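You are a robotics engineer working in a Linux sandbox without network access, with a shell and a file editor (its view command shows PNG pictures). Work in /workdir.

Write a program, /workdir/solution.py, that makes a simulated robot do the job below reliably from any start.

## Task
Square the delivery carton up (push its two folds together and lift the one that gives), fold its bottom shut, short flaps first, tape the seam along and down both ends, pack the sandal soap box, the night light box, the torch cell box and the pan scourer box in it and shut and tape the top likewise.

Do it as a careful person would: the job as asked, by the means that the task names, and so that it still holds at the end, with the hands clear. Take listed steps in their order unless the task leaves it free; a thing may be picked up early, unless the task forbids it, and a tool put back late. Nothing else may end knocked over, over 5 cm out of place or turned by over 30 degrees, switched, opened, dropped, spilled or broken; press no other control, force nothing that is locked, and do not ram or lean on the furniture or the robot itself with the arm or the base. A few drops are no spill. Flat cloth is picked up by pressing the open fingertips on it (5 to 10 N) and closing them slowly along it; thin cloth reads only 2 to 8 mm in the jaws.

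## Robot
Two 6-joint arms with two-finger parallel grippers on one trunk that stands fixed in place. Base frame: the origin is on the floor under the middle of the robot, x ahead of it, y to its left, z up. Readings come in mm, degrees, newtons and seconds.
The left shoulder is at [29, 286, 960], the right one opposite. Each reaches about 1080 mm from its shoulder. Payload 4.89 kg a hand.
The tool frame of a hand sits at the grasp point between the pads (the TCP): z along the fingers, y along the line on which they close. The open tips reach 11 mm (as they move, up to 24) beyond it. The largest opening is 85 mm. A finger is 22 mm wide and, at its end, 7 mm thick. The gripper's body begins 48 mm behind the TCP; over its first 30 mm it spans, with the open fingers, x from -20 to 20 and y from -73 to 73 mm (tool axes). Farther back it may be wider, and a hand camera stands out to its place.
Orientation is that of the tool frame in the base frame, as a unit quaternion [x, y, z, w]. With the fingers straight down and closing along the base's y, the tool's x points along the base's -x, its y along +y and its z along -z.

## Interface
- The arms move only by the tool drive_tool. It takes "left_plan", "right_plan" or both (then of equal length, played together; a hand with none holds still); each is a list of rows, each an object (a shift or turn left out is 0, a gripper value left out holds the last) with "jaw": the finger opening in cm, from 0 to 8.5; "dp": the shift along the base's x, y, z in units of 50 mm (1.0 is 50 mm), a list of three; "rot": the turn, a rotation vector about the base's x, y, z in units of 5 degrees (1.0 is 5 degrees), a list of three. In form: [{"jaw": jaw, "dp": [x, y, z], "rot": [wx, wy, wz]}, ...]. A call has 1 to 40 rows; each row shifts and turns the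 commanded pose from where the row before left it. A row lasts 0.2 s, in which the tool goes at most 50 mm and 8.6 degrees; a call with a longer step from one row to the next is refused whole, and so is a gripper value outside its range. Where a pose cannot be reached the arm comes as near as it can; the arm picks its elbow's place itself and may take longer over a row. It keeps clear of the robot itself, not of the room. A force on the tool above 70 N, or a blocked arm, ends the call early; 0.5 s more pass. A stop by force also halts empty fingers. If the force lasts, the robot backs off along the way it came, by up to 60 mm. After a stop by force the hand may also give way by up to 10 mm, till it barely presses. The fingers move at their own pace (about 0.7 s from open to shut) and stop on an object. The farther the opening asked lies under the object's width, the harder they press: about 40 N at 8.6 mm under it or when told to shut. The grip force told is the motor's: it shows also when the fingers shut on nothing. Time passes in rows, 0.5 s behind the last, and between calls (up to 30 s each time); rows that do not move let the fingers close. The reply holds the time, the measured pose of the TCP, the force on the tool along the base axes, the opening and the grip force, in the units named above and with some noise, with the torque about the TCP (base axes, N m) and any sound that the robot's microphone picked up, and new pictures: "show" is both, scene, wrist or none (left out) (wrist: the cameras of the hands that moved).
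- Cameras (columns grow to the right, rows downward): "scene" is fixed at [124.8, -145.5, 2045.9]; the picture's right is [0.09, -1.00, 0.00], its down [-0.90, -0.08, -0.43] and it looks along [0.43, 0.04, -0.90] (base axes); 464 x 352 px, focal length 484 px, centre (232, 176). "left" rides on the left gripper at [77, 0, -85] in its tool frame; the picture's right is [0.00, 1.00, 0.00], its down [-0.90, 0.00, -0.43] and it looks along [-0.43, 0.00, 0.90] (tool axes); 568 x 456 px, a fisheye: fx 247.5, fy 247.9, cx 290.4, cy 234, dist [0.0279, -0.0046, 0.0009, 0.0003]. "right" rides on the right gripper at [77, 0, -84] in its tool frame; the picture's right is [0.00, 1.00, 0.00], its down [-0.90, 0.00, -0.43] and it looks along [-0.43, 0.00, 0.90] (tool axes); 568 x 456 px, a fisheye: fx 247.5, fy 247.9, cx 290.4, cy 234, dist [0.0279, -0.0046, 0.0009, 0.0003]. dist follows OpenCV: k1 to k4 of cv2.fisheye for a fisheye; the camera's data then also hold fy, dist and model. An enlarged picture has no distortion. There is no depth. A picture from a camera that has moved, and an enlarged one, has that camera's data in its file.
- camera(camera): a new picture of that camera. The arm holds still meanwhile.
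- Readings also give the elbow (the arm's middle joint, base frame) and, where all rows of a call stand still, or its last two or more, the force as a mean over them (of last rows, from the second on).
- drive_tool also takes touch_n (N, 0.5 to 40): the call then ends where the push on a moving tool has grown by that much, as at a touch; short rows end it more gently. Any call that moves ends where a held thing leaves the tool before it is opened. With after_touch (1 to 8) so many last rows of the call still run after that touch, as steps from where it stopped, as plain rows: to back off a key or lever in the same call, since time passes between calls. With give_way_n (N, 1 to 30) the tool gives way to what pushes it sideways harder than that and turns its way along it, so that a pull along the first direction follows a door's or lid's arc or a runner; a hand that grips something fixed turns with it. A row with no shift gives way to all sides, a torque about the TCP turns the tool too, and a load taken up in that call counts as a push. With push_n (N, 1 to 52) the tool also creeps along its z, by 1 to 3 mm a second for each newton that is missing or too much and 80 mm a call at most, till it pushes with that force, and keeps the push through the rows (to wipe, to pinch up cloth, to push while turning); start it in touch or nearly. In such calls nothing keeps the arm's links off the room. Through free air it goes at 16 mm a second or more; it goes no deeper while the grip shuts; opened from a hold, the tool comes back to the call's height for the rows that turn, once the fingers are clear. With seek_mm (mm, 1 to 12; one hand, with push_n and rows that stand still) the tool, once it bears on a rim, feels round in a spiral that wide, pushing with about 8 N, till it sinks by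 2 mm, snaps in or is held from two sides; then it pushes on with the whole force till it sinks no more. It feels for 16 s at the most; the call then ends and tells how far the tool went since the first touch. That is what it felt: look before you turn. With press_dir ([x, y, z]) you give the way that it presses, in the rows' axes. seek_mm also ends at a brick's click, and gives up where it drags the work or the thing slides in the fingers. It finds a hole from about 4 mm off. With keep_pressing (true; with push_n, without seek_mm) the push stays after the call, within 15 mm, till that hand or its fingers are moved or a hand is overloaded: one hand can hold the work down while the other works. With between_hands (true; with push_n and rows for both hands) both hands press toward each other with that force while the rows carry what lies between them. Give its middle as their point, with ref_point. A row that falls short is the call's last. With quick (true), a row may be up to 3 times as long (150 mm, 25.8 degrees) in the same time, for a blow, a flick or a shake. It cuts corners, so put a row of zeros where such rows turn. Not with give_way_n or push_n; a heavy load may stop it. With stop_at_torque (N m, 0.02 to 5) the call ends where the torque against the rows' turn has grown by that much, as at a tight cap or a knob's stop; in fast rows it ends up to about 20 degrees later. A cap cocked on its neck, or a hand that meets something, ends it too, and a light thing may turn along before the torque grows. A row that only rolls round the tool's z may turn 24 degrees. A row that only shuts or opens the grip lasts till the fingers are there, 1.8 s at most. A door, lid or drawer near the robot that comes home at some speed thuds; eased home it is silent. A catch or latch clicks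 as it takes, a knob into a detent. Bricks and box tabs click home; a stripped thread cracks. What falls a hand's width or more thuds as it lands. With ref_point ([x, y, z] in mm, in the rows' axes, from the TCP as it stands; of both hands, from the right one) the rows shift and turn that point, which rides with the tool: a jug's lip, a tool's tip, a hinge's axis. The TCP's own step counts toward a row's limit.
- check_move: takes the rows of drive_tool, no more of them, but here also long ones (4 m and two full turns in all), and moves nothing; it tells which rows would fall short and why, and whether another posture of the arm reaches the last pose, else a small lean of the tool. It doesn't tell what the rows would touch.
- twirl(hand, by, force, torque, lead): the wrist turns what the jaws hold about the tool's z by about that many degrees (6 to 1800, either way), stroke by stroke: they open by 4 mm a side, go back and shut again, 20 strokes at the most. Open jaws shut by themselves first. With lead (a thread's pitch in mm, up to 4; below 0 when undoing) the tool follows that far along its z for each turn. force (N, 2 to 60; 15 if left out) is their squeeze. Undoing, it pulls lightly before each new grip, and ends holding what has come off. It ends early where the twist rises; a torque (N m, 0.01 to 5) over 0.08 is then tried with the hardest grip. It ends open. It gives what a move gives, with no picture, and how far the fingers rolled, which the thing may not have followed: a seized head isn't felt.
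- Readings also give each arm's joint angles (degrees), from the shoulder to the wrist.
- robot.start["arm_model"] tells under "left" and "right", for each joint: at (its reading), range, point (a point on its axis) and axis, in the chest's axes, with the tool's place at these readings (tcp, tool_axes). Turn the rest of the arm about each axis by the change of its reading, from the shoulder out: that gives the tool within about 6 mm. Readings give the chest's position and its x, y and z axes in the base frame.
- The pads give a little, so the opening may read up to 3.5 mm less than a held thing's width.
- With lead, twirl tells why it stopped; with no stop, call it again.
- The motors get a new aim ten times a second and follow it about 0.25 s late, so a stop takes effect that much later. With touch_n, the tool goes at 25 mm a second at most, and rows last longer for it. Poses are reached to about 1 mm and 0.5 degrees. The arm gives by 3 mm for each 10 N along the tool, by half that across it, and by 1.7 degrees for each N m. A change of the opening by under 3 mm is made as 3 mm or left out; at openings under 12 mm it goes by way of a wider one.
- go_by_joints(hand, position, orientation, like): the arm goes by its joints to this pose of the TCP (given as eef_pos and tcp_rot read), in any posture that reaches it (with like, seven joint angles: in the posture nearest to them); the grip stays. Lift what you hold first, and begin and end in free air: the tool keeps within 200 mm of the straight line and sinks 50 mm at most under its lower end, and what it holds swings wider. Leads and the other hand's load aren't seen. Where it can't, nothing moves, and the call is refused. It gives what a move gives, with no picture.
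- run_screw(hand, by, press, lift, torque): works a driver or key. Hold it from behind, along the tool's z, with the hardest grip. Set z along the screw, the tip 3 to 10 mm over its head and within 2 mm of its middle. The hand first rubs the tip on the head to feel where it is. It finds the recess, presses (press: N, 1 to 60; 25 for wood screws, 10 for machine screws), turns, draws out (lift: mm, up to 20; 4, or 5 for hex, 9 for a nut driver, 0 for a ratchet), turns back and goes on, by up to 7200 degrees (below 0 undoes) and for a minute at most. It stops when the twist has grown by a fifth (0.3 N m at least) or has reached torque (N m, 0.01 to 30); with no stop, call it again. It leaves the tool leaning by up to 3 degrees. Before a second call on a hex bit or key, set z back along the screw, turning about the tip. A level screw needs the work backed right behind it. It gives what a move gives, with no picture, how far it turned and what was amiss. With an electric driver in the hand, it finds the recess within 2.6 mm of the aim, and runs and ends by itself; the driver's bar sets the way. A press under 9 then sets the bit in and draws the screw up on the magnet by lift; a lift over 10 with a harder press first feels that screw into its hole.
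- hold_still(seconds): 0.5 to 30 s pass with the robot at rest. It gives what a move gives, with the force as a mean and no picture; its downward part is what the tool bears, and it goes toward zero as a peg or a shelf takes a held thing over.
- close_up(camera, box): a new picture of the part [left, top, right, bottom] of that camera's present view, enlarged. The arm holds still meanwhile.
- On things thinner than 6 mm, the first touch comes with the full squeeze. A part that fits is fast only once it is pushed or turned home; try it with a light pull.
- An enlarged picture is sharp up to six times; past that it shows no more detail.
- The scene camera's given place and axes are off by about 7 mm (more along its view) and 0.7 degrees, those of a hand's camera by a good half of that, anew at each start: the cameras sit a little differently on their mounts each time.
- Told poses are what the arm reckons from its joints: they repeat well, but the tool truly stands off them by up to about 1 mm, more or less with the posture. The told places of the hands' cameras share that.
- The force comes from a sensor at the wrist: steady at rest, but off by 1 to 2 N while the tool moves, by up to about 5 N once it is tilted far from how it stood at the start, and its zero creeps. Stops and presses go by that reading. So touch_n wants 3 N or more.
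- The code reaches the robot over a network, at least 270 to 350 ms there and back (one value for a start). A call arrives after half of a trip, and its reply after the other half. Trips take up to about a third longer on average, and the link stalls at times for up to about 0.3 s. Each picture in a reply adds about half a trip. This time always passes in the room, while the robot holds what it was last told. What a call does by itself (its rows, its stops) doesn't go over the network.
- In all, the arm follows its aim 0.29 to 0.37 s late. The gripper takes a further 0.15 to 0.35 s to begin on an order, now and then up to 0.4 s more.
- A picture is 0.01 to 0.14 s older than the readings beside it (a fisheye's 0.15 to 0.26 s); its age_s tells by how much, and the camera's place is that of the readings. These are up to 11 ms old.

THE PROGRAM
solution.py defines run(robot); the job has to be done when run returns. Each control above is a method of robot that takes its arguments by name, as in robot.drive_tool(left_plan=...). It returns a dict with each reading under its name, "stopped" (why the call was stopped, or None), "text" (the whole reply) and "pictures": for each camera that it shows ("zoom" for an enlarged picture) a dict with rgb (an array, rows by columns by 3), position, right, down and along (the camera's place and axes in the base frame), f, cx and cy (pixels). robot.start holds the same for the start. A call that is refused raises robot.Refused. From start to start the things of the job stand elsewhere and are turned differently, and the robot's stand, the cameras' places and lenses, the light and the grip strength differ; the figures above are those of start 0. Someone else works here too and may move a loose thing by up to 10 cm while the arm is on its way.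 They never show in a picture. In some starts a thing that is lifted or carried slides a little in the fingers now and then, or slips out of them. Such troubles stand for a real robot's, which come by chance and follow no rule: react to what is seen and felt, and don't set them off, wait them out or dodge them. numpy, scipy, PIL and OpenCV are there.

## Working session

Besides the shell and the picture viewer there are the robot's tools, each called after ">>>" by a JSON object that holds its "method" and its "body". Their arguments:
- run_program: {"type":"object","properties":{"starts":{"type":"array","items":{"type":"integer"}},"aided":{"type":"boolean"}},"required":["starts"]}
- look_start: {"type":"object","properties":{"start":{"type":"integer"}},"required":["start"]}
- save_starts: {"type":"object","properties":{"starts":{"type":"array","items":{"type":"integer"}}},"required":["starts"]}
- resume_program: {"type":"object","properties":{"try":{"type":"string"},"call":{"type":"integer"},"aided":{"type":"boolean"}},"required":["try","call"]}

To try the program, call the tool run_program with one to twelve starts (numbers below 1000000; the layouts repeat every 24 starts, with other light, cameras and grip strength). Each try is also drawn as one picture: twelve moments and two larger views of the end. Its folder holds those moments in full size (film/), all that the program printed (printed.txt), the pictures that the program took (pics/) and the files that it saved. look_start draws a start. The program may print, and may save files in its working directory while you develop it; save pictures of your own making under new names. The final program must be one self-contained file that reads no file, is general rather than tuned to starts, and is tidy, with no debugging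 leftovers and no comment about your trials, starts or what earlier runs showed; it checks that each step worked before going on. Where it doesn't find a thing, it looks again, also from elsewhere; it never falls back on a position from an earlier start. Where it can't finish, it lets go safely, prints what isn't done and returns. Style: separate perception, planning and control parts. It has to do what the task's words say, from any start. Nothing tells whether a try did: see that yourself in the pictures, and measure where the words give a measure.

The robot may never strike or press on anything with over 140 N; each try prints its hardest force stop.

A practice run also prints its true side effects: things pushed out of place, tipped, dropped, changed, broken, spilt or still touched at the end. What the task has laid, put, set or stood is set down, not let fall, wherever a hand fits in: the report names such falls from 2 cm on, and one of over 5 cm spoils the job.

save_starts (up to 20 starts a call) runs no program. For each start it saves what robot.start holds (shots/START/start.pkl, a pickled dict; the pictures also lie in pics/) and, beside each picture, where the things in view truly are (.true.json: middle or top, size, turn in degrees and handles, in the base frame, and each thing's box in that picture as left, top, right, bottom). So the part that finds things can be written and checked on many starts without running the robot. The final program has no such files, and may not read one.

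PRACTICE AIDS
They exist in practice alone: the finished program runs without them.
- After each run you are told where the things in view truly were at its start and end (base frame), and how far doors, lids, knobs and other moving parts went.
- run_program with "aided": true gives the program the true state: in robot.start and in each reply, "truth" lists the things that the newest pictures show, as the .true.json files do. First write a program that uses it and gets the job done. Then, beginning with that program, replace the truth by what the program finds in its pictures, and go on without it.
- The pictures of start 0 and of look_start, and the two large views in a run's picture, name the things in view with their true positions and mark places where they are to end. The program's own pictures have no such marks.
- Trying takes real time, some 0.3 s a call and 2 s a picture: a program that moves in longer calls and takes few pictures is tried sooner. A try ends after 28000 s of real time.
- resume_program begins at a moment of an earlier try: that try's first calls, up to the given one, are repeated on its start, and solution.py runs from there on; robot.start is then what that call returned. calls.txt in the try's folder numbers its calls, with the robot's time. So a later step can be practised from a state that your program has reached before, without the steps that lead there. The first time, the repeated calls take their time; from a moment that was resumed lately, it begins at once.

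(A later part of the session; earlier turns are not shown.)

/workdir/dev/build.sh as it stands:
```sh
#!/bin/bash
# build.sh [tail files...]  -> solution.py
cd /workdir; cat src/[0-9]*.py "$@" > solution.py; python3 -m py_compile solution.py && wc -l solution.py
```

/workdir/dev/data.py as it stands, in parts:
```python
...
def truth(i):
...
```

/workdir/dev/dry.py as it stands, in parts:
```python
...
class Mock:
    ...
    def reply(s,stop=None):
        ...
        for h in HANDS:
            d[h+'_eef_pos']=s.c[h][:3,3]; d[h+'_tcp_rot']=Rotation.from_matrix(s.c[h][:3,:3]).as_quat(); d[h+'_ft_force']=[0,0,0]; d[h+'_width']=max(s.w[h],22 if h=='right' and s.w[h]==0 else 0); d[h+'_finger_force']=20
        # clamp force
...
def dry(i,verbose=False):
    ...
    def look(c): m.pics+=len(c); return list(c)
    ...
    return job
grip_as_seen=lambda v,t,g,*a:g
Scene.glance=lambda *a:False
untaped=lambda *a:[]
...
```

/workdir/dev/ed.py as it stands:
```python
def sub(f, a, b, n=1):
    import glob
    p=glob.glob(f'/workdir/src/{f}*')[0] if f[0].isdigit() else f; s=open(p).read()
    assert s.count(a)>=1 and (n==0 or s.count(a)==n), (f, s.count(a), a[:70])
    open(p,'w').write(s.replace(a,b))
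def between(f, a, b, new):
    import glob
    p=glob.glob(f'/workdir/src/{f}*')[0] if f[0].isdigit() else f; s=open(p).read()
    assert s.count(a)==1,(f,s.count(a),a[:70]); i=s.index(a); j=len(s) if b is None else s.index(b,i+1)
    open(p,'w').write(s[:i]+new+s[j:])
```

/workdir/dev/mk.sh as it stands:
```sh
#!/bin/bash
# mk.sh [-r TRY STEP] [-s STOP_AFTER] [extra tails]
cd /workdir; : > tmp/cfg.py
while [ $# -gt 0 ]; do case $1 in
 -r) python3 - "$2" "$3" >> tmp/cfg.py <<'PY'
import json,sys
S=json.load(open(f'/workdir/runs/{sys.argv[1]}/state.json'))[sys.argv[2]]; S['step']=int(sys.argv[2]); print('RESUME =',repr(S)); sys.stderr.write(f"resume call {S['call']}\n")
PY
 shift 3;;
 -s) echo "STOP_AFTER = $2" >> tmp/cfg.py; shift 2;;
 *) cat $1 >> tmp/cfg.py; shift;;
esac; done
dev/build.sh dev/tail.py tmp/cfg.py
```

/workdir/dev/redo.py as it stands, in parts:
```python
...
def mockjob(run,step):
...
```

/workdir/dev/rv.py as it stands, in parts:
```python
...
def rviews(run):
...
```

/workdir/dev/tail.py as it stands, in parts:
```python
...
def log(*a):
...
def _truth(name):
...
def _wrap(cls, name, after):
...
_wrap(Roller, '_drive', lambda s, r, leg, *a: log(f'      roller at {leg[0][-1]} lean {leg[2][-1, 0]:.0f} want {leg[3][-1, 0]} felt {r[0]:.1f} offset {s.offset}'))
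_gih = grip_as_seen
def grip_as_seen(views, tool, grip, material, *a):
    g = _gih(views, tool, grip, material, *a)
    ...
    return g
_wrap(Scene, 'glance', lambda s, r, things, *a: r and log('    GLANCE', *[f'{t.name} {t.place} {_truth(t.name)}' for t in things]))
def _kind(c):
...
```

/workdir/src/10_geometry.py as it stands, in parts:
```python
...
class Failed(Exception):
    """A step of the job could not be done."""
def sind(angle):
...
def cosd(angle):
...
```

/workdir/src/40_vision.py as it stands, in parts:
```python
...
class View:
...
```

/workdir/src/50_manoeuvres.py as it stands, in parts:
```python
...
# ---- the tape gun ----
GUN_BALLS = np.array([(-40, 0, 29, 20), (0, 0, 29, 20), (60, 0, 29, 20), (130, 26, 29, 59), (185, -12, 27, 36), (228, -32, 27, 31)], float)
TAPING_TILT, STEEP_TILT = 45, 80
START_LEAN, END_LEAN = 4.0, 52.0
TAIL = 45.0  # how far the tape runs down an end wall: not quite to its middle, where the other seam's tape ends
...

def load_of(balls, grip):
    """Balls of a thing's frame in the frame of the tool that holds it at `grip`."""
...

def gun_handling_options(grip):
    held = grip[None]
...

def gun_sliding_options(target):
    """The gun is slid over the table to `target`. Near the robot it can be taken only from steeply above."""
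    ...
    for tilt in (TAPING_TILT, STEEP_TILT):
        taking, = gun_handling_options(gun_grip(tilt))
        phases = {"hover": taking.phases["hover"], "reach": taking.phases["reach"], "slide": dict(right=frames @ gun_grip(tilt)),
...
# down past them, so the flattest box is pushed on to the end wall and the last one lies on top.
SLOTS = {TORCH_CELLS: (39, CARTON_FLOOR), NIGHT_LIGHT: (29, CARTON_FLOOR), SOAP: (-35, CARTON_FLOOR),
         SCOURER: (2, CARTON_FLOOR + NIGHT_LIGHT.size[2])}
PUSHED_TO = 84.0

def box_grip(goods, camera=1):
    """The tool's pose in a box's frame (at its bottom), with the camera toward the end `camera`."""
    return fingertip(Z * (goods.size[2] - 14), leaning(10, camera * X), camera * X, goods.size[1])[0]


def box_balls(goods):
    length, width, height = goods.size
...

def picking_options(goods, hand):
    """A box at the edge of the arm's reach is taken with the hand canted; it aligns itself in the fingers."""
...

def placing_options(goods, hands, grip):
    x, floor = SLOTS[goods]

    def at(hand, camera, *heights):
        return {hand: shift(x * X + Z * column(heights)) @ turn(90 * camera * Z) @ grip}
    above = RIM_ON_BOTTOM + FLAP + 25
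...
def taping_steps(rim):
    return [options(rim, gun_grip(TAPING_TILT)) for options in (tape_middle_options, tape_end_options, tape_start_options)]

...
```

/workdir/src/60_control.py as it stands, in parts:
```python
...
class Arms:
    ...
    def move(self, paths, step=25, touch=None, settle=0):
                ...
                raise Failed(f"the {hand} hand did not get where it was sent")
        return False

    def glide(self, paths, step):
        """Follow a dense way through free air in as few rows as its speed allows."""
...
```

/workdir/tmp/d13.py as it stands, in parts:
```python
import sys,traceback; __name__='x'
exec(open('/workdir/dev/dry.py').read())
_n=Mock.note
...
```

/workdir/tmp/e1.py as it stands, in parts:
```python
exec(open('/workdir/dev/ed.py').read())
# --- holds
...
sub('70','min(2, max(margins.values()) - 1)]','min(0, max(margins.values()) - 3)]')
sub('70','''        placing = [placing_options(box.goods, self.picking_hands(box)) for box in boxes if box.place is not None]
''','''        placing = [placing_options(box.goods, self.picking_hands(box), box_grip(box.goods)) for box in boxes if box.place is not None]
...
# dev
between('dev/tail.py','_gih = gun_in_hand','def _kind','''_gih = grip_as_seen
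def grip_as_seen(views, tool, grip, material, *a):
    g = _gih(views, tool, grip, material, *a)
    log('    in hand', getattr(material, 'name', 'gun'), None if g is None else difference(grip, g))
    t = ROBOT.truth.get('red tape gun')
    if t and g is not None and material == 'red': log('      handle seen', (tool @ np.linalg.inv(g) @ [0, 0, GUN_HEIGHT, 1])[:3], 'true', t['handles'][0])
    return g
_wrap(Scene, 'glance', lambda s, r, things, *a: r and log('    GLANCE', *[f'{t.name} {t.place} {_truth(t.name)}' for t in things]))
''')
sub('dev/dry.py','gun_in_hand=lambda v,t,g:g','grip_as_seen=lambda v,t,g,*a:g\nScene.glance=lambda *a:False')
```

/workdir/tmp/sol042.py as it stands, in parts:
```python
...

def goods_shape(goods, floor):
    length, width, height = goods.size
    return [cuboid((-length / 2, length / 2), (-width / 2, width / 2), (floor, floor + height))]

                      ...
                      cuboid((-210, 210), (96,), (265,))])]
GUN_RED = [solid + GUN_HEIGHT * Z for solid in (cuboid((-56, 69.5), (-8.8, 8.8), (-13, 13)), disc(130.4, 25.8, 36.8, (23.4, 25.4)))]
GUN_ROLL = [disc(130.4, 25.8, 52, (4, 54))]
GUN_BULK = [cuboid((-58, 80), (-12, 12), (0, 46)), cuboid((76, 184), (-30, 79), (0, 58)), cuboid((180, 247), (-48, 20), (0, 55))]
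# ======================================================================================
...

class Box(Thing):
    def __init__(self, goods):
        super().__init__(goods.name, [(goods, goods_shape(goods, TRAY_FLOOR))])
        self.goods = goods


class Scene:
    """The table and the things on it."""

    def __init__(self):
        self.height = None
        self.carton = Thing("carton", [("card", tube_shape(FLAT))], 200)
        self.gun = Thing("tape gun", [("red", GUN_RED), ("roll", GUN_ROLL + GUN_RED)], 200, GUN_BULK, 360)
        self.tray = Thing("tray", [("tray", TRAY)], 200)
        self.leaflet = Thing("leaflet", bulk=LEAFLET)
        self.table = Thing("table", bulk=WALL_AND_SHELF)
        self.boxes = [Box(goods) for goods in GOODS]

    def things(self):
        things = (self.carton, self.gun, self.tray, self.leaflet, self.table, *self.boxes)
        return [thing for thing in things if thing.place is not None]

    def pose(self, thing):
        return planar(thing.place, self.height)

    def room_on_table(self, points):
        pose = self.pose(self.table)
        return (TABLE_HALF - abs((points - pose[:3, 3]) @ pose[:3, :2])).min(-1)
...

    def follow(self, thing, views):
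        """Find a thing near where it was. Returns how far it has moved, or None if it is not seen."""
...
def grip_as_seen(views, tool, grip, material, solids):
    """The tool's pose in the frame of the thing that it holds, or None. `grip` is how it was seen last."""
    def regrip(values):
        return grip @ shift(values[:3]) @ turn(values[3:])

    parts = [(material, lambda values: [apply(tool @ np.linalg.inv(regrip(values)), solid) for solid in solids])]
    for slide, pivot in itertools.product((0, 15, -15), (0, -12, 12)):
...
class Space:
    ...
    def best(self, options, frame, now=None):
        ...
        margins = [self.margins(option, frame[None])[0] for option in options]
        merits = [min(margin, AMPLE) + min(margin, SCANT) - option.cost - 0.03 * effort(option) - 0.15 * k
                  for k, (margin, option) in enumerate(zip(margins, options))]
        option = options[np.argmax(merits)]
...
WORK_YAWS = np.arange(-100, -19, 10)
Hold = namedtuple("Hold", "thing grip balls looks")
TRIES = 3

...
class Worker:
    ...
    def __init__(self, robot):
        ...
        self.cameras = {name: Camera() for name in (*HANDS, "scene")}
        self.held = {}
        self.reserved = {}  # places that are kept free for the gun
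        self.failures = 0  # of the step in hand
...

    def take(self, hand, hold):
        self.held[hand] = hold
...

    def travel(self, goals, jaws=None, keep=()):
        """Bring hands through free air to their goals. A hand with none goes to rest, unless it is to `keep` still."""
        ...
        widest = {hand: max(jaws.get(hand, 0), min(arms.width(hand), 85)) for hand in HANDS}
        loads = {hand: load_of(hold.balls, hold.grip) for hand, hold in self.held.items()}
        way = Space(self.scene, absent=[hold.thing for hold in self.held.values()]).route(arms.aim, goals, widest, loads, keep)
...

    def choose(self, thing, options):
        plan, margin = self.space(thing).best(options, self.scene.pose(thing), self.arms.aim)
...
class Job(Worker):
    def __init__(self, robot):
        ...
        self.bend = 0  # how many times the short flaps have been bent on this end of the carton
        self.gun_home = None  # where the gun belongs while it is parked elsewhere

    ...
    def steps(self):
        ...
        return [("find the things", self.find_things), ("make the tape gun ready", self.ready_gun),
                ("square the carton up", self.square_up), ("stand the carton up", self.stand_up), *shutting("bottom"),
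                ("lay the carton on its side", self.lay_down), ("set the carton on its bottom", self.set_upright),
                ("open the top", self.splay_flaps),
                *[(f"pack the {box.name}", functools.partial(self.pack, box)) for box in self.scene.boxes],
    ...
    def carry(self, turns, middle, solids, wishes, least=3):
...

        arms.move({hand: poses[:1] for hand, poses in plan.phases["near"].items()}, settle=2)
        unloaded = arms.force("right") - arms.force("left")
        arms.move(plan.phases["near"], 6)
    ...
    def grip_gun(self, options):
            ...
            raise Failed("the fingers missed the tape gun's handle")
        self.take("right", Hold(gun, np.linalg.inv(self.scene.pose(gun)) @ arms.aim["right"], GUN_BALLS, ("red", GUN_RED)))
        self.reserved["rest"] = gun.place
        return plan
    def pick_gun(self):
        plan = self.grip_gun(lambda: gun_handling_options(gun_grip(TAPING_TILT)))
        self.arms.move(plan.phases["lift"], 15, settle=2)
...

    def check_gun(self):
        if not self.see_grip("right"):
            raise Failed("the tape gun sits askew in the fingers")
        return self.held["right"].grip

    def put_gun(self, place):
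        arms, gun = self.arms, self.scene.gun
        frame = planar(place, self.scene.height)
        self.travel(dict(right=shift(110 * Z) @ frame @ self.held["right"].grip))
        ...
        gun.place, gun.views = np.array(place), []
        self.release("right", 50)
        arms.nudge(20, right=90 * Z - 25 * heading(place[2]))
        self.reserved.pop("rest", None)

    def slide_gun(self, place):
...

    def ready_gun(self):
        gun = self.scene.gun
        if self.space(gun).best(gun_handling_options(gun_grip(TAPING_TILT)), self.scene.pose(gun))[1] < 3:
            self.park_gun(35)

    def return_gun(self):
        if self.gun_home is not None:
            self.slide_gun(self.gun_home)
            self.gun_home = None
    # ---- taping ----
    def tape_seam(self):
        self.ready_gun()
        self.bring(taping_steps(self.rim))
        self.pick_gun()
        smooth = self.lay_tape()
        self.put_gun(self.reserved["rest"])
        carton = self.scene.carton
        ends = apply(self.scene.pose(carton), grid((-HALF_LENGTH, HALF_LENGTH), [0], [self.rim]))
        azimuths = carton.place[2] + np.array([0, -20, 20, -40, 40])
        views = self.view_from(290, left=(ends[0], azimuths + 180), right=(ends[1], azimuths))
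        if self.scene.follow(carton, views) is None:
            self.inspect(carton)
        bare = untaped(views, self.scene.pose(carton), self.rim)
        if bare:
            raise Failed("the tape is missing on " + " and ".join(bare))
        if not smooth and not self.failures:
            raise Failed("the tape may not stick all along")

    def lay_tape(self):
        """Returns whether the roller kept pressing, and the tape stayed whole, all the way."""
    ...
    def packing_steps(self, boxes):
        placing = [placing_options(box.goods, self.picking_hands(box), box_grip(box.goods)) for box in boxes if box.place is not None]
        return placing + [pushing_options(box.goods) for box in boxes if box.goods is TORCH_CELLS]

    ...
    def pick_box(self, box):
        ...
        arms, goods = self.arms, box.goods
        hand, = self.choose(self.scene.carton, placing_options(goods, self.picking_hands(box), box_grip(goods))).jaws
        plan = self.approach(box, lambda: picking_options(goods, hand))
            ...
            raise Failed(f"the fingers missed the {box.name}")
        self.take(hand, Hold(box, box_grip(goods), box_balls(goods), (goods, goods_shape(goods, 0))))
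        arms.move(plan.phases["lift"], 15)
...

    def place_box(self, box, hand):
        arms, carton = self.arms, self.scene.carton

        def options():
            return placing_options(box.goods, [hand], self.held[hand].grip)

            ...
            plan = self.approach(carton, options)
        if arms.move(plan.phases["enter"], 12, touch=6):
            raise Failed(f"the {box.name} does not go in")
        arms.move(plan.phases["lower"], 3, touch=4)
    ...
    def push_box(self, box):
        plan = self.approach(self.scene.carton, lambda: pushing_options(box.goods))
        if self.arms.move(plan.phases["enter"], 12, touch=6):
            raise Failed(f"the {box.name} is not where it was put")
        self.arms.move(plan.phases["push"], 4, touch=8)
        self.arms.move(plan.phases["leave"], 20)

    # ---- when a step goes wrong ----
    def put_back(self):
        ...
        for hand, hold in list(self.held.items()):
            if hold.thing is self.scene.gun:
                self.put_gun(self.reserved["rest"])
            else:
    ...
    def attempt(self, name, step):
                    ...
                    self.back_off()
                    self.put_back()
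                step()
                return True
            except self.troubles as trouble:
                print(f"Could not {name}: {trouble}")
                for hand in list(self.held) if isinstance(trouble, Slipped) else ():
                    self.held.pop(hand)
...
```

View /workdir/tmp/m.png

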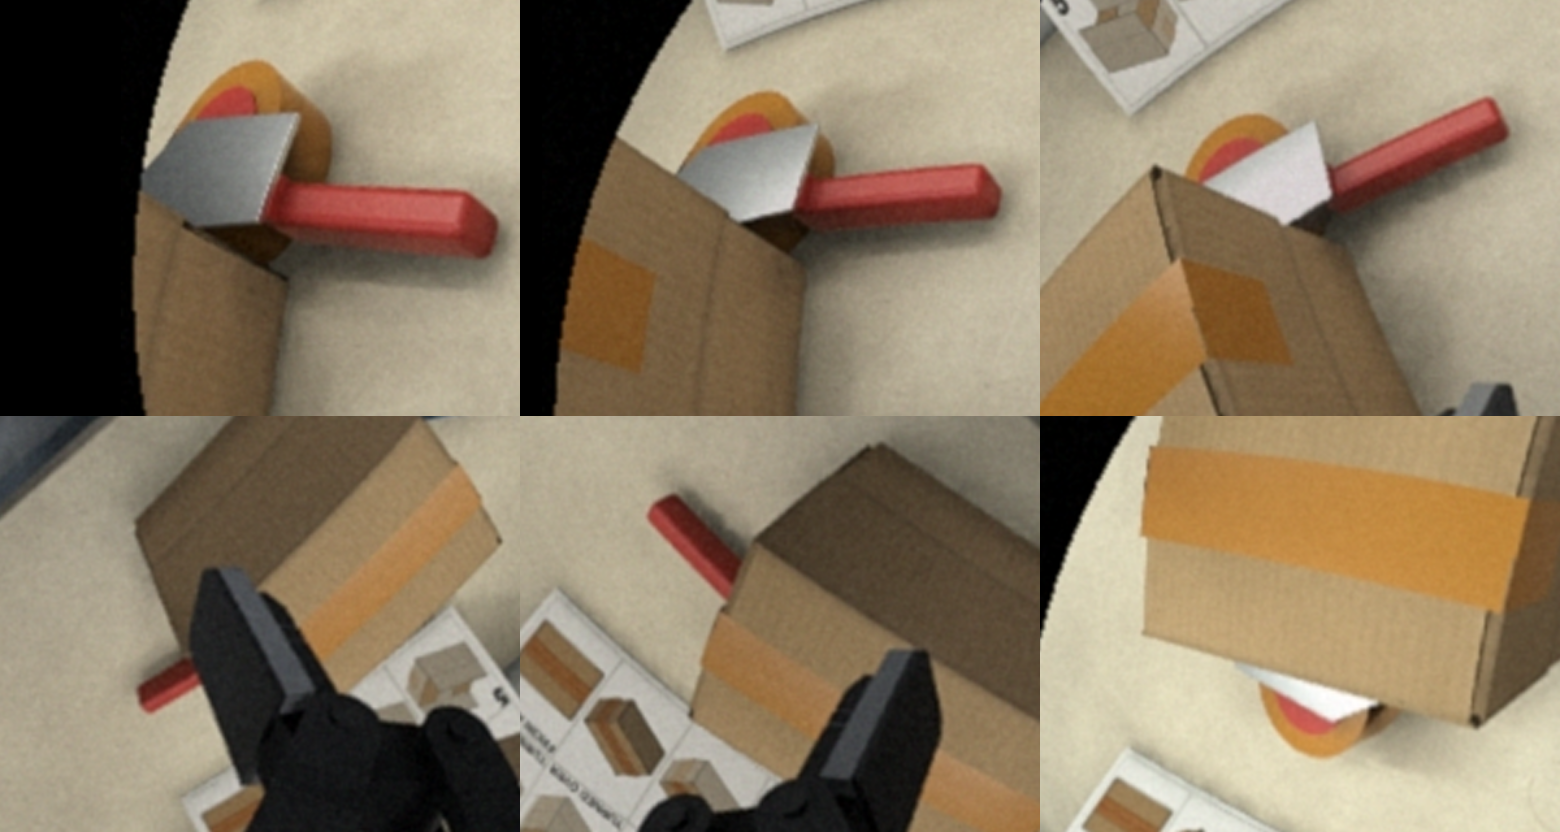

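```bash
cd /workdir && cat > tmp/e2.py <<'EOF'
exec(open('/workdir/dev/ed.py').read())
# --- boxes: deeper grip, no seat measuring
sub('50','fingertip(Z * (goods.size[2] - 14), leaning','fingertip(Z * max(goods.size[2] - 20, 11), leaning')
sub('50','def placing_options(goods, hands, grip):','def placing_options(goods, hands):')
sub('50','@ turn(90 * camera * Z) @ grip}','@ turn(90 * camera * Z) @ box_grip(goods)}')
between('50','SLOTS = {TORCH','PUSHED_TO','''SLOTS = {TORCH_CELLS.name: (39, CARTON_FLOOR), NIGHT_LIGHT.name: (29, CARTON_FLOOR), SOAP.name: (-35, CARTON_FLOOR),
         SCOURER.name: (2, CARTON_FLOOR + NIGHT_LIGHT.size[2])}
''')
sub('50','SLOTS[goods]','SLOTS[goods.name]',2)
sub('70','self.picking_hands(box), box_grip(box.goods))','self.picking_hands(box))')
sub('70','self.picking_hands(box), box_grip(goods)))','self.picking_hands(box)))')
between('70','    def place_box(self','        if arms.move(plan.phases["enter"], 12, touch=6):\n            raise Failed(f"the {box.name} does not go in")','''    def place_box(self, box, hand):
        arms = self.arms
        plan = self.approach(self.scene.carton, lambda: placing_options(box.goods, [hand]))
        self.check_hold(hand)
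''')
sub('70','"thing grip balls looks")\nTRIES = 3','"thing grip")\nTRIES = 4')
sub('70','Hold(box, box_grip(goods), box_balls(goods), (goods, goods_shape(goods, 0))))','box, box_grip(goods))')
sub('70','''Hold(gun, np.linalg.inv(self.scene.pose(gun)) @ arms.aim["right"], GUN_BALLS, ("red", GUN_RED)))''','''gun, np.linalg.inv(self.scene.pose(gun)) @ arms.aim["right"])''')
between('70','    def take(self, hand, hold):','    def travel(self','''    def take(self, hand, thing, grip):
        self.held[hand] = Hold(thing, grip)
        self.arms.carrying.add(hand)

    def check_hold(self, hand):
        if not self.arms.grips(hand):
            raise Slipped(f"the {self.held[hand].thing.name} has slipped out")

    def release(self, hand, jaw):
        del self.held[hand]
        self.arms.carrying.discard(hand)
        self.arms.set_jaws(**{hand: jaw})

    def note_fall(self):
        """What was held lies somewhere under the hand now."""
        hand, (thing, grip) = self.held.popitem()
        self.arms.carrying.clear()
        self.fallen, thing.place = thing, place_of(self.arms.measured(hand) @ np.linalg.inv(grip))

''')
sub('70','load_of(hold.balls, hold.grip)','load_of(hold.thing.balls, hold.grip)')
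sub('70','        self.held = {}\n','        self.held, self.fallen = {}, None\n')
# --- things
between('45','class Box(Thing):','class Scene:','''class Box(Thing):
    """`goods` has its size as it lies."""

    def __init__(self, goods):
        super().__init__(goods.name, [(goods, goods_shape(goods))])
        self.goods, self.material = goods, goods
        length, width, height = goods.size
        self.balls = np.array([(x * (length - width) / 2, 0, height / 2, 0.62 * width) for x in (-1, 0, 1)])

    def roll_over(self):
        length, width, height = self.goods.size
        self.goods = self.goods._replace(size=(length, height, width))
        self.become([(self.material, goods_shape(self.goods))])


class Gun(Thing):
    def __init__(self):
        super().__init__("tape gun", GUN_LOOKS, 200, GUN_BULK, 360)
        self.balls, self.upside_down = GUN_BALLS, False

    def roll_over(self):
        self.upside_down = not self.upside_down
        self.bulk, self.balls = [solid * [1, -1, 1] for solid in self.bulk], self.balls * [1, -1, 1, 1]
        self.become(UPTURNED_GUN_LOOKS if self.upside_down else GUN_LOOKS)


''')
sub('45','''Thing("tape gun", [("red", GUN_RED), ("roll", GUN_ROLL + GUN_RED)], 200, GUN_BULK, 360)''','Gun()')
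between('50','def box_balls(goods):','def picking_options','')
between('50','GUN_BALLS = np.array','TAPING_TILT, STEEP','')
sub('30','''def goods_shape(goods, floor):''','def goods_shape(goods):')
sub('30','(floor, floor + height))]','(TRAY_FLOOR, TRAY_FLOOR + height))]')
between('30','GUN_RED = [solid','GUN_BULK =','''GUN_HANDLE, TAPE_ROLL = cuboid((-56, 69.5), (-8.8, 8.8), (16, 42)), disc(130.4, 25.8, 52, (4, 54))
GUN_RED = [GUN_HANDLE, disc(130.4, 25.8, 36.8, (52.4, 54.4))]
GUN_LOOKS = [("red", GUN_RED), ("roll", [TAPE_ROLL] + GUN_RED)]
# Upside down, its handle lies lower and its plate hides most of the roll.
UPTURNED_GUN_LOOKS = [("red", [GUN_HANDLE - 7 * Z]), ("roll", [TAPE_ROLL[TAPE_ROLL[:, 1] > 35] * [1, -1, 1], GUN_HANDLE - 7 * Z])]
GUN_BALLS = np.array([(-40, 0, 29, 20), (0, 0, 29, 20), (60, 0, 29, 20), (130, 26, 29, 59), (185, -12, 27, 36), (228, -32, 27, 31)], float)
''')
between('45','def grip_as_seen(','    def regrip','''def gun_in_hand(views, tool, grip):
    """The tool's pose in the frame of the gun that it holds, or None. `grip` is how it was seen last."""
''')
sub('45','''    parts = [(material, lambda values: [apply(tool @ np.linalg.inv(regrip(values)), solid) for solid in solids])]''','''    parts = [("red", lambda values: [apply(tool @ np.linalg.inv(regrip(values)), solid) for solid in GUN_RED])]''')
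sub('45','''    def follow(self, thing, views):''','''    def rediscover(self, thing, views):
        """Look all round the spot over which a thing has fallen; it may have rolled over."""
        results = []
        for _ in range(2):
            results.append(self._search(thing, views, thing.form, thing.place[:2], 240, np.arange(0, thing.period, 12)))
            thing.roll_over()
        as_it_was, rolled = results
        if rolled.share < max(as_it_was.share + 0.1, FAIR_SHARE):
            return as_it_was.share > FAIR_SHARE and self._adopt(thing, as_it_was, views)
        thing.roll_over()
        return self._adopt(thing, rolled, views)

    def over_carton(self, thing):
        return (abs(apply(np.linalg.inv(self.pose(self.carton)), self.pose(thing)[None, :3, 3])[0, :2]) < [HALF_LENGTH, HALF_WIDTH + 15]).all()

    def follow(self, thing, views):''')
sub('70','''    def choose(self, thing, options):''','''    def seek_fallen(self):
        """Find what has fallen, looking first from the side on which the carton does not hide it."""
        scene, thing, views = self.scene, self.fallen, []
        spot = scene.pose(thing)[:3, 3]
        away = math.degrees(math.atan2(*(thing.place - scene.carton.place)[1::-1]))
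        for distance, bearings in ((380, (60, 85, 30, 110)), (480, (110, 80, 140, 170))):
            sides = away + np.outer((1, -1), bearings) * np.sign(cosd(away))
            views += self.view_from(distance, left=(spot, sides[0]), right=(spot, sides[1]))
            found = len(views) > 1 and scene.rediscover(thing, views)
            if found:
                break
        if thing in scene.boxes and scene.over_carton(thing):
            thing.place = None
        elif not found and not scene.rediscover(thing, self.survey_views()):
            raise Failed(f"the {thing.name} has fallen out of sight")
        self.fallen = None

    def choose(self, thing, options):''')
# --- gun
sub('70','self.reserved["rest"] = gun.place','self.reserved.setdefault("rest", gun.place)')
between('70','    def check_gun(self):','    def put_gun','''    def see_gun(self):
        """See how the gun sits in the fingers now. Returns its grip, or None."""
        self.check_hold("right")
        grip = gun_in_hand(self.look(["right"]), self.arms.measured("right"), self.held["right"].grip)
        if grip is not None:
            self.take("right", self.scene.gun, grip)
        return grip

    def check_gun(self):
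        if self.see_gun() is None:
            raise Failed("the tape gun sits askew in the fingers")
        return self.held["right"].grip

''')
sub('70','''    def put_gun(self, place):
        arms, gun = self.arms, self.scene.gun
''','''    def put_gun(self):
        """Lay the gun down where it was taken from."""
        arms, gun, place = self.arms, self.scene.gun, self.reserved["rest"]
''')
sub('70','self.see_grip("right")\n        down','self.see_gun()\n        down')
sub('70','self.put_gun(self.reserved["rest"])','self.put_gun()',2)
sub('70','''        self.release("right", 50)
        arms.nudge(20, right=90 * Z - 25 * heading(place[2]))
        self.reserved.pop("rest", None)
''','''        del self.reserved["rest"]
        self.release("right", 50)
        arms.nudge(20, right=90 * Z - 25 * heading(place[2]))

    def fetch_gun(self):
        """Bring a gun that has fallen back to where it lay, the right way up."""
        scene, gun = self.scene, self.scene.gun
        if "rest" not in self.reserved:
            return
        rest = planar(self.reserved["rest"], scene.height)
        if rows_between(rest, scene.pose(gun), 30) < 1 and not gun.upside_down:
            del self.reserved["rest"]
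            return
        grips = [gun_grip(tilt) for tilt in FETCHING_TILTS]
        fit_for_rest = [grip for grip in grips if self.space(gun).room_for([gun_handling_options([grip])], rest) > 0]
        plan = self.grip_gun(lambda: gun_handling_options(grips if gun.upside_down else fit_for_rest))
        self.arms.move(plan.phases["lift"], 8, settle=2)
        if gun.upside_down:
            self.spin_gun(fit_for_rest)
        self.put_gun()

    def spin_gun(self, new_grips):
        arms, gun = self.arms, self.scene.gun
        plan, margin = self.space(gun).best(gun_spinning_options(self.held["right"].grip, new_grips), np.eye(4), arms.aim)
        if margin < -6:
            raise Failed("there is no room to turn the tape gun over")
        self.travel({hand: poses[0] for hand, poses in plan.phases["hover"].items()}, plan.jaws)
        frame = arms.aim["right"] @ np.linalg.inv(self.held["right"].grip)
        self.hand_over(plan.phases["reach"], "right", frame)
        arms.move(plan.phases["stand back"], 15)
        arms.move(plan.phases["spin"], 20, settle=2)
        gun.roll_over()
        self.hand_over(plan.phases["take"], "left", frame)
        arms.move(plan.phases["leave"], 15)

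    def hand_over(self, reach, giver, frame):
        """The other hand takes the gun, whose frame is `frame`."""
        taker, = reach
        self.arms.move(reach, 5, settle=2)
        self.arms.set_jaws(**{taker: 0})
        if not self.arms.grips(taker):
            self.arms.set_jaws(**{taker: 50})
            raise Failed("the fingers missed the tape gun's handle")
        self.release(giver, 50)
        self.take(taker, self.scene.gun, np.linalg.inv(frame) @ self.arms.aim[taker])
''')
sub('70','gun_handling_options(gun_grip(TAPING_TILT))','gun_handling_options([TAPING_GRIP])',3)
sub('70','''    def ready_gun(self):
        gun = self.scene.gun
''','''    def ready_gun(self):
        gun = self.scene.gun
        self.fetch_gun()
''')
sub('70','''    def return_gun(self):
''','''    def return_gun(self):
        self.fetch_gun()
''')
sub('70',''' *shutting("bottom"),
''',''' *shutting("bottom"),
                ("put the tape gun aside", self.fetch_gun),
''')
sub('50','TAPING_TILT, STEEP_TILT = 45, 80','TAPING_TILT, STEEP_TILT = 45, 80\nFETCHING_TILTS = (TAPING_TILT, 52, 65, STEEP_TILT, 100)')
sub('50','''def load_of(balls, grip):''','''TAPING_GRIP = gun_grip(TAPING_TILT)


def load_of(balls, grip):''')
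sub('50','options(rim, gun_grip(TAPING_TILT))','options(rim, TAPING_GRIP)')
between('50','def gun_handling_options(grip):','def gun_sliding_options','''def gun_handling_options(grips):
    return [Manoeuvre({"hover": dict(right=moved([grip], [-25, 0, 85])), "reach": dict(right=moved([grip], 40 * Z, 0 * Z)),
                       "lift": dict(right=moved([grip], 110 * Z))}, dict(right=50)) for grip in grips]


def gun_spinning_options(grip, new_grips):
    """In the base frame: the left hand takes the hanging gun by its handle's end, spins it and gives it back."""
    end, back = pose_of([-36, 0, GUN_HEIGHT], -Z, X)[None], shift(-75 * Z)
    spun = end @ turn(180 * Z)
    options = []
    for point, lean, azimuth, way, new_grip in itertools.product(grid((420, 540), (0, 130), (1080, 1160)), (0, 20), (-120, -150), (1, -1), new_grips):
        frame = pose_of(point, leaning(lean, -Y), heading(azimuth) + Z * sind(lean))
        phases = {"hover": dict(left=end @ back, right=grip[None]), "reach": dict(left=end),
                  "stand back": dict(right=np.array([grip, new_grip]) @ back),
                  "spin": dict(left=end @ np.array([turn(angle * way * Z) for angle in (45, 90, 135, 180)])),
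                  "take": dict(right=new_grip[None]), "leave": dict(left=spun @ back)}
        options.append(Manoeuvre({name: {hand: frame @ poses for hand, poses in phase.items()} for name, phase in phases.items()},
                                 dict(left=50, right=50), swept=apply(frame, grid((80, 160, 250), (-90, 0, 90), (-60, 30, 120)))))
    return options


''')
sub('50','gun_handling_options(gun_grip(tilt))','gun_handling_options([gun_grip(tilt)])')
# --- taping state
between('70','    def tape_seam(self):','        ends = apply','''    def tape_seam(self):
        if not self.strip_laid:
            self.ready_gun()
            self.bring(taping_steps(self.rim))
            self.pick_gun()
            self.strip_laid = self.lay_tape() or self.failures > 0
            self.put_gun()
        if not self.strip_laid:
            raise Failed("the tape may not stick all along")
        bare = self.untaped_stretches()
        self.strip_laid = False
        if bare:
            raise Failed("the tape is missing on " + " and ".join(bare))

    def untaped_stretches(self):
        carton = self.scene.carton
''')
between('70','        bare = untaped(views','    def lay_tape','''        return untaped(views, self.scene.pose(carton), self.rim)

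''')
sub('70','''        self.gun_home = None  # where''','''        self.strip_laid = False  # and not looked at yet
        self.gun_home = None  # where''')
sub('70','box.goods is TORCH_CELLS','box.material is TORCH_CELLS',2)
sub('70','''        if self.arms.move(plan.phases["enter"], 12, touch=6):
            raise Failed(f"the {box.name} is not where it was put")
        self.arms.move(plan.phases["push"], 4, touch=8)
        self.arms.move(plan.phases["leave"], 20)
''','''        if not self.arms.move(plan.phases["enter"], 12, touch=6):
            self.arms.move(plan.phases["push"], 4, touch=8)
            self.arms.move(plan.phases["leave"], 20)
        elif self.failures < TRIES - 1:
            raise Failed(f"the {box.name} is not where it was put")
        else:
            self.arms.move(plan.phases["hover"], 20)
''')
sub('70','''            if hold.thing is self.scene.gun:
                self.put_gun()''','''            if hold.thing is self.scene.gun and hand == "right":
                self.put_gun()''')
sub('70','''                    self.put_back()
                step()''','''                    self.put_back()
                if self.fallen:
                    self.seek_fallen()
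                step()''')
between('70','                for hand in list(self.held) if isinstance','        return False\n\n    def give_up','''                if isinstance(trouble, Slipped):
                    self.note_fall()
''')
sub('70','''        arms.move({hand: poses[:1] for hand, poses in plan.phases["near"].items()}, settle=2)
''','''        if arms.move({hand: poses[:1] for hand, poses in plan.phases["near"].items()}, touch=12, settle=2):
            raise Failed("a hand met something beside the carton")
''')
# dev
between('dev/tail.py','_gih = grip_as_seen','_wrap(Scene, \'glance\'','''_gih = gun_in_hand
def gun_in_hand(views, tool, grip):
    g = _gih(views, tool, grip)
    log('    in hand gun', None if g is None else difference(grip, g))
    t = ROBOT.truth.get('red tape gun')
    if t and g is not None: log('      handle seen', (tool @ np.linalg.inv(g) @ [0, 0, GUN_HEIGHT, 1])[:3], 'true', t['handles'][0])
    return g
_wrap(Scene, 'rediscover', lambda s, r, th, *a: log(f'    rediscover {th.name} {r} {th.place}', getattr(th, 'upside_down', None), getattr(th, 'goods', ''), _truth(th.name)))
''')
sub('dev/dry.py','grip_as_seen=lambda v,t,g,*a:g','gun_in_hand=lambda v,t,g:g')
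EOF
python3 tmp/e2.py && dev/mk.sh && sed -n 30,87p src/10_geometry.py && sed -n 215,250p src/40_vision.py
```

```text
2400 solution.py
    return (angle + period / 2) % period - period / 2


def heading(azimuth):
    return np.stack([cosd(azimuth), sind(azimuth), 0.0 * np.asarray(azimuth)], -1)


def pose_of(point, x, z):
    """Poses at `point` with the z axis along `z` and the x axis as near to `x` as can be."""
    point, x, z = np.broadcast_arrays(np.asarray(point, float), x, unit(z))
    x = unit(x - z * dot(x, z)[..., None])
    pose = np.zeros(point.shape[:-1] + (4, 4))
    pose[..., :3, :] = np.stack([x, np.cross(z, x), z, point], -1)
    pose[..., 3, 3] = 1
    return pose


def shift(v):
    return pose_of(v, X, Z)


def turn(rotvec):
    pose = np.eye(4)
    pose[:3, :3] = Rotation.from_rotvec(np.asarray(rotvec, float), degrees=True).as_matrix()
    return pose


def planar(place, height):
    """Poses of things that stand level at places (x, y, yaw)."""
    place = np.asarray(place, float)
    return pose_of(place[..., :3] * [1, 1, 0] + height * Z, heading(place[..., 2]), Z)


def place_of(pose):
    return np.array([pose[0, 3], pose[1, 3], math.degrees(math.atan2(pose[1, 0], pose[0, 0]))])


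def apply(pose, points):
    """Points [n, 3] carried by poses [..., 4, 4], as [..., n, 3]."""
    return points @ np.swapaxes(pose[..., :3, :3], -1, -2) + pose[..., None, :3, 3]


def difference(a, b):
    """Shift and rotation vector, along the base axes, that lead from pose a to pose b."""
    return b[:3, 3] - a[:3, 3], Rotation.from_matrix(b[:3, :3] @ a[:3, :3].T).as_rotvec(degrees=True)


def blend(a, b, t):
    move, rotvec = difference(a, b)
    pose = turn(rotvec * t) @ a
    pose[:3, 3] = a[:3, 3] + move * t
    return pose


def grid(*axes):
    return np.array(list(itertools.product(*axes)), float)


        marks, visible = [], dict.fromkeys(views, 0)
        for (k, (material, shape)), view in itertools.product(enumerate(parts), views):
            solids = shape(values[:count])
            weights, tangents, outwards = outline(view, solids, 7)
            edge, normal, found, seen = find_edges(view, material, weights @ np.vstack(solids), tangents, outwards, reach)
            marks.append((k, view, weights[found], edge[found], normal[found]))
            visible[view] += (seen | found).sum()

        def residuals(trial):
            corners = [np.vstack(shape(trial[:count])) for _, shape in parts]
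            mounts = dict(zip(cameras, trial[count:].reshape(-1, 6)))
            return np.concatenate([dot(view.project(weights @ corners[k], mounts.get(view.camera)) - edge, normal)
                                   for k, view, weights, edge, normal in marks])

        miss = residuals(values)
        slope = np.column_stack([(residuals(values + step) - miss) / 0.05 for step in 0.05 * np.eye(len(values))])
        change = np.zeros(len(values))
        for _ in range(4):
            trust = 0.25 / (1 + ((miss + slope @ change) / (0.4 + 0.15 * reach)) ** 2)
            information = slope.T @ (trust[:, None] * slope) + np.diag(1 / sigma ** 2)
            change = np.linalg.solve(information, (prior - values) / sigma ** 2 - slope.T @ (trust * miss))
        values = values + change
        for camera, mount in zip(cameras, values[count:].reshape(-1, 6)):
            camera.mount = mount
    sources = np.array([view for _, view, weights, _, _ in marks for _ in weights])
    met = Counter(sources[abs(miss + slope @ change) < 1.5])
    telling = sorted(views, key=lambda view: -met[view])[:max(2, (len(views) + 1) // 2)]
    share = sum(met[view] for view in telling) / max(sum(visible[view] for view in telling), 20)
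    return Fit(values[:count], share, np.sqrt(np.diag(np.linalg.inv(information)))[:count])


def placed(shape, height):
    """A function from (x, y, yaw, further values of the shape) to its solids in the base frame."""
    def solids(values):
        pose = planar(values[:3], height)
        return [apply(pose, solid) for solid in (shape(*values[3:]) if callable(shape) else shape)]
```

```bash
cd /workdir && python3 - <<'EOF'
exec(open('/workdir/dev/ed.py').read())
sub('50','pose_of([-36, 0, GUN_HEIGHT], -Z, X)','pose_of([-36, 0, GUN_HEIGHT - 4], -Z, X)')
sub('55','- 0.15 * k\n','- k * min(0.15, 5 / len(options))\n')
EOF
cat > tmp/v.py <<'EOF'
exec(open('/workdir/dev/rv.py').read())
V=rviews('042_start43'); job,m=mockjob('042_start43',5); sc=job.scene
sc.carton.place=np.array([711,-200,-38.]); job.assume_flaps(90,90); rest=sc.gun.place.copy()
sc.gun.place=np.array([919,-154,0.]); t=time.time()
_s=Scene._search
def s_(*a,**k): r=_s(*a,**k); print(r); return r
Scene._search=s_
print(sc.rediscover(sc.gun,[V[141],V[143]]),sc.gun.place,sc.gun.upside_down,time.time()-t)
job.reserved['rest']=rest
b=Space.best
def best(s,o,*a): r=b(s,o,*a); print(len(o),list(r[0].phases),r[1]); return r
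Space.best=best
t=time.time(); job.fetch_gun(); print(m.worst,m.t,time.time()-t)
for run in (28,29,30,31,34,38,39,41):
    job,m=mockjob(f'042_start{run}',5); sc=job.scene; job.reserved['rest']=sc.gun.place.copy(); sc.gun.roll_over(); sc.gun.place+=[30,0,60]; print(run)
    try: job.fetch_gun(); print(m.worst)
    except Failed as e: print(e)
EOF
OMP_NUM_THREADS=1 python3 tmp/v.py
```

```text
Fit(values=array([ 943.6, -226.5,  130.7]), share=np.float64(0.5079365079365079), spread=array([0.8, 1. , 0.6]))
Fit(values=array([ 943.9, -220.6,  131.7]), share=np.float64(0.7386363636363636), spread=array([0.6, 0.7, 0.4]))
True [ 943.9 -220.6  131.7] True 3.9710419178009033
5 ['hover', 'reach', 'lift'] -0.6077880859375
5 ['hover', 'reach', 'lift'] -0.6077880859375
128 ['hover', 'reach', 'stand back', 'spin', 'take', 'leave'] 20.142034374188974Traceback (most recent call last):
  File "/workdir/tmp/v.py", line 13, in <module>
    t=time.time(); job.fetch_gun(); print(m.worst,m.t,time.time()-t)
                   ~~~~~~~~~~~~~^^
  File "<string>", line 2065, in fetch_gun
  File "<string>", line 2075, in spin_gun
  File "<string>", line 2089, in hand_over
x.Failed: the fingers missed the tape gun's handle
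```

```bash
cd /workdir && sed -i "s/22 if h=='right' and s.w\[h\]==0 else 0/22 if s.w[h]==0 else 0/" dev/dry.py && OMP_NUM_THREADS=1 python3 tmp/v.py 2>&1 | grep -v "reach', 'lift" | cut -c1-200; grep -n "confirm" runs/042_start43/log.txt | tail -4; cat > tmp/t43.py <<'EOF'
RESUME['call']=134
_r0=_restore
def _restore(job,S):
    _r0(job,S); sc=job.scene
    sc.carton.place=np.array([710.5,-200,-38.]); job.assume_flaps(90,90); job.reserved['rest']=sc.gun.place.copy(); job.strip_laid=True
    job.arms.jaw.update(left=20,right=0); job.take('right',sc.gun,TAPING_GRIP); job.note_fall(); job.back_off()
EOF
dev/mk.sh -r 042_start43 5 -s 6 tmp/t43.py
```

```text
Fit(values=array([ 943.6, -226.5,  130.7]), share=np.float64(0.5079365079365079), spread=array([0.8, 1. , 0.6]))
Fit(values=array([ 943.9, -220.6,  131.7]), share=np.float64(0.7386363636363636), spread=array([0.6, 0.7, 0.4]))
True [ 943.9 -220.6  131.7] True 3.7136635780334473
128 ['hover', 'reach', 'stand back', 'spin', 'take', 'leave'] 20.142034374188974
{'room': (8, 'x'), 'links': (23, 'x'), 'leaflet': (151, 'x'), 'tray': (144, 'x'), 'table': (108, 'x')} 78.30000000000044 0.7733285427093506
28
320 ['hover', 'reach', 'stand back', 'spin', 'take', 'leave'] 33.69137512040459
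{'room': (34, 'x'), 'links': (63, 'x'), 'leaflet': (193, 'x'), 'tray': (290, 'x'), 'table': (231, 'x')}
29
320 ['hover', 'reach', 'stand back', 'spin', 'take', 'leave'] 29.298503074362813
{'room': (57, 'x'), 'links': (41, 'x'), 'leaflet': (211, 'x'), 'tray': (287, 'x'), 'table': (222, 'x')}
30
320 ['hover', 'reach', 'stand back', 'spin', 'take', 'leave'] 29.298503074362813
{'room': (35, 'x'), 'links': (41, 'x'), 'leaflet': (186, 'x'), 'tray': (230, 'x'), 'table': (192, 'x')}
31
320 ['hover', 'reach', 'stand back', 'spin', 'take', 'leave'] 29.298503074362813
{'room': (50, 'x'), 'links': (41, 'x'), 'leaflet': (183, 'x'), 'tray': (232, 'x'), 'table': (144, 'x')}
34
320 ['hover', 'reach', 'stand back', 'spin', 'take', 'leave'] 29.298503074362813
{'room': (45, 'x'), 'links': (41, 'x'), 'leaflet': (218, 'x'), 'tray': (255, 'x'), 'table': (101, 'x')}
38
320 ['hover', 'reach', 'stand back', 'spin', 'take', 'leave'] 29.298503074362813
{'room': (57, 'x'), 'links': (41, 'x'), 'leaflet': (206, 'x'), 'tray': (288, 'x'), 'table': (218, 'x')}
39
320 ['hover', 'reach', 'stand back', 'spin', 'take', 'leave'] 29.29850307436668
{'room': (40, 'x'), 'links': (41, 'x'), 'leaflet': (130, 'x'), 'tray': (171, 'x'), 'table': (48, 'x')}
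41
320 ['hover', 'reach', 'stand back', 'spin', 'take', 'leave'] 29.298503074362813
{'room': (49, 'x'), 'links': (41, 'x'), 'leaflet': (194, 'x'), 'tray': (252, 'x'), 'table': (117, 'x')}
146:    confirm 3.6001805242489078 [1030.2 -458.5   47.2] []
166:    confirm 0.21988057338141612 [ 738.1 -166.3  -39.6] [90.  90.  52.2 53.1]
233:    confirm None [1030.2 -458.5   47.2] []
258:    confirm None [1030.2 -458.5   47.2] []
2408 solution.pyresume call 68
```

>>> {"method": "resume_program", "body": {"try": "042_start43", "call": 134, "aided": true}}

```text
start 43: the program ran to its end; ended at 496 s after 14 calls; force stops 0; side effects: none; picture: runs/043_start43/film.png
truly, at the start (base frame, mm): delivery carton middle [785.0, -168.0, 742.0], turned -64.0 degrees; sandal soap box middle [590.0, -35.0, 760.0], turned 15.0 degrees; delivery carton inside top [745.0, -188.0, 818.0], turned -64.0 degrees; night light box middle [566.0, 39.0, 762.0], turned 10.0 degrees; torch cell box middle [558.0, 117.0, 758.0], turned 14.0 degrees; pan scourer box middle [534.0, 192.0, 763.0], turned 9.0 degrees; picking tray middle [562.0, 78.0, 747.0], turned 12.0 degrees; delivery carton back bottom flap middle [771.0, -342.0, 751.0], turned to 0.0 degrees (shut 90.0, open 0.0); delivery carton front bottom flap middle [705.0, -207.0, 742.0], turned to 0.0 degrees (shut 90.0, open 0.0); delivery carton left bottom flap middle [693.0, -174.0, 748.0], turned to 0.0 degrees (shut 90.0, open 0.0); delivery carton back wall middle [851.0, -303.0, 751.0], turned to 178.0 degrees (shut 90.0, open 0.0); delivery carton left wall middle [770.0, -137.0, 748.0], turned to 2.0 degrees (shut 90.0, open 0.0); delivery carton back top flap middle [931.0, -264.0, 751.0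], turned to 0.0 degrees (shut 90.0, open 0.0); delivery carton front top flap middle [865.0, -129.0, 742.0], turned to 0.0 degrees (shut 90.0, open 0.0); delivery carton left top flap middle [846.0, -99.0, 748.0], turned to 0.0 degrees (shut 90.0, open 0.0)
truly, at the end (base frame, mm): delivery carton middle [687.0, -230.0, 866.0], turned -38.0 degrees; sandal soap box middle [590.0, -35.0, 760.0], turned 15.0 degrees; delivery carton inside top [734.0, -170.0, 911.0], turned -38.0 degrees; night light box middle [566.0, 39.0, 762.0], turned 10.0 degrees; torch cell box middle [558.0, 117.0, 758.0], turned 14.0 degrees; pan scourer box middle [534.0, 192.0, 763.0], turned 9.0 degrees
truly, parts that move: delivery carton back bottom flap turns from 90 (shut) to 0 (open) degrees: 0 at the start, 0 to 90.5 on the way, 90.5 at the end; delivery carton front bottom flap turns from 90 (shut) to 0 (open) degrees: 0 at the start, 0 to 90.3 on the way, 90.3 at the end; delivery carton left bottom flap turns from 90 (shut) to 0 (open) degrees: 0 at the start, 0 to 148.7 on the way, 92.6 at the end; delivery carton back wall turns from 90 (shut) to 0 (open) degrees: 178 at the start, 45 to 178 on the way, 90.8 at the end; delivery carton left wall turns from 90 (shut) to 0 (open) degrees: 2 at the start, 2 to 135 on the way, 89.2 at the end; delivery carton back top flap turns from 90 (shut) to 0 (open) degrees: 0 at the start, 0 to 1 on the way, 1 at the end; delivery carton front top flap turns from 90 (shut) to 0 (open) degrees: 0 at the start, 0 to 0.6 on the way, 0.3 at the end; delivery carton left top flap turns from 90 (shut) to 0 (open) degrees: 0 at the start, 0 to 0 on the way, -0 at the end
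Could not put the tape gun aside: there is no room to work on the tape gun
Could not put the tape gun aside: there is no room to work on the tape gun
Could not put the tape gun aside: there is no room to work on the tape gun
Could not put the tape gun aside: there is no room to work on the tape gun
Not done: put the tape gun aside; lay the carton on its side; set the carton on its bottom; open the top; pack the torch cell box; pack the night light box; pack the sand
```

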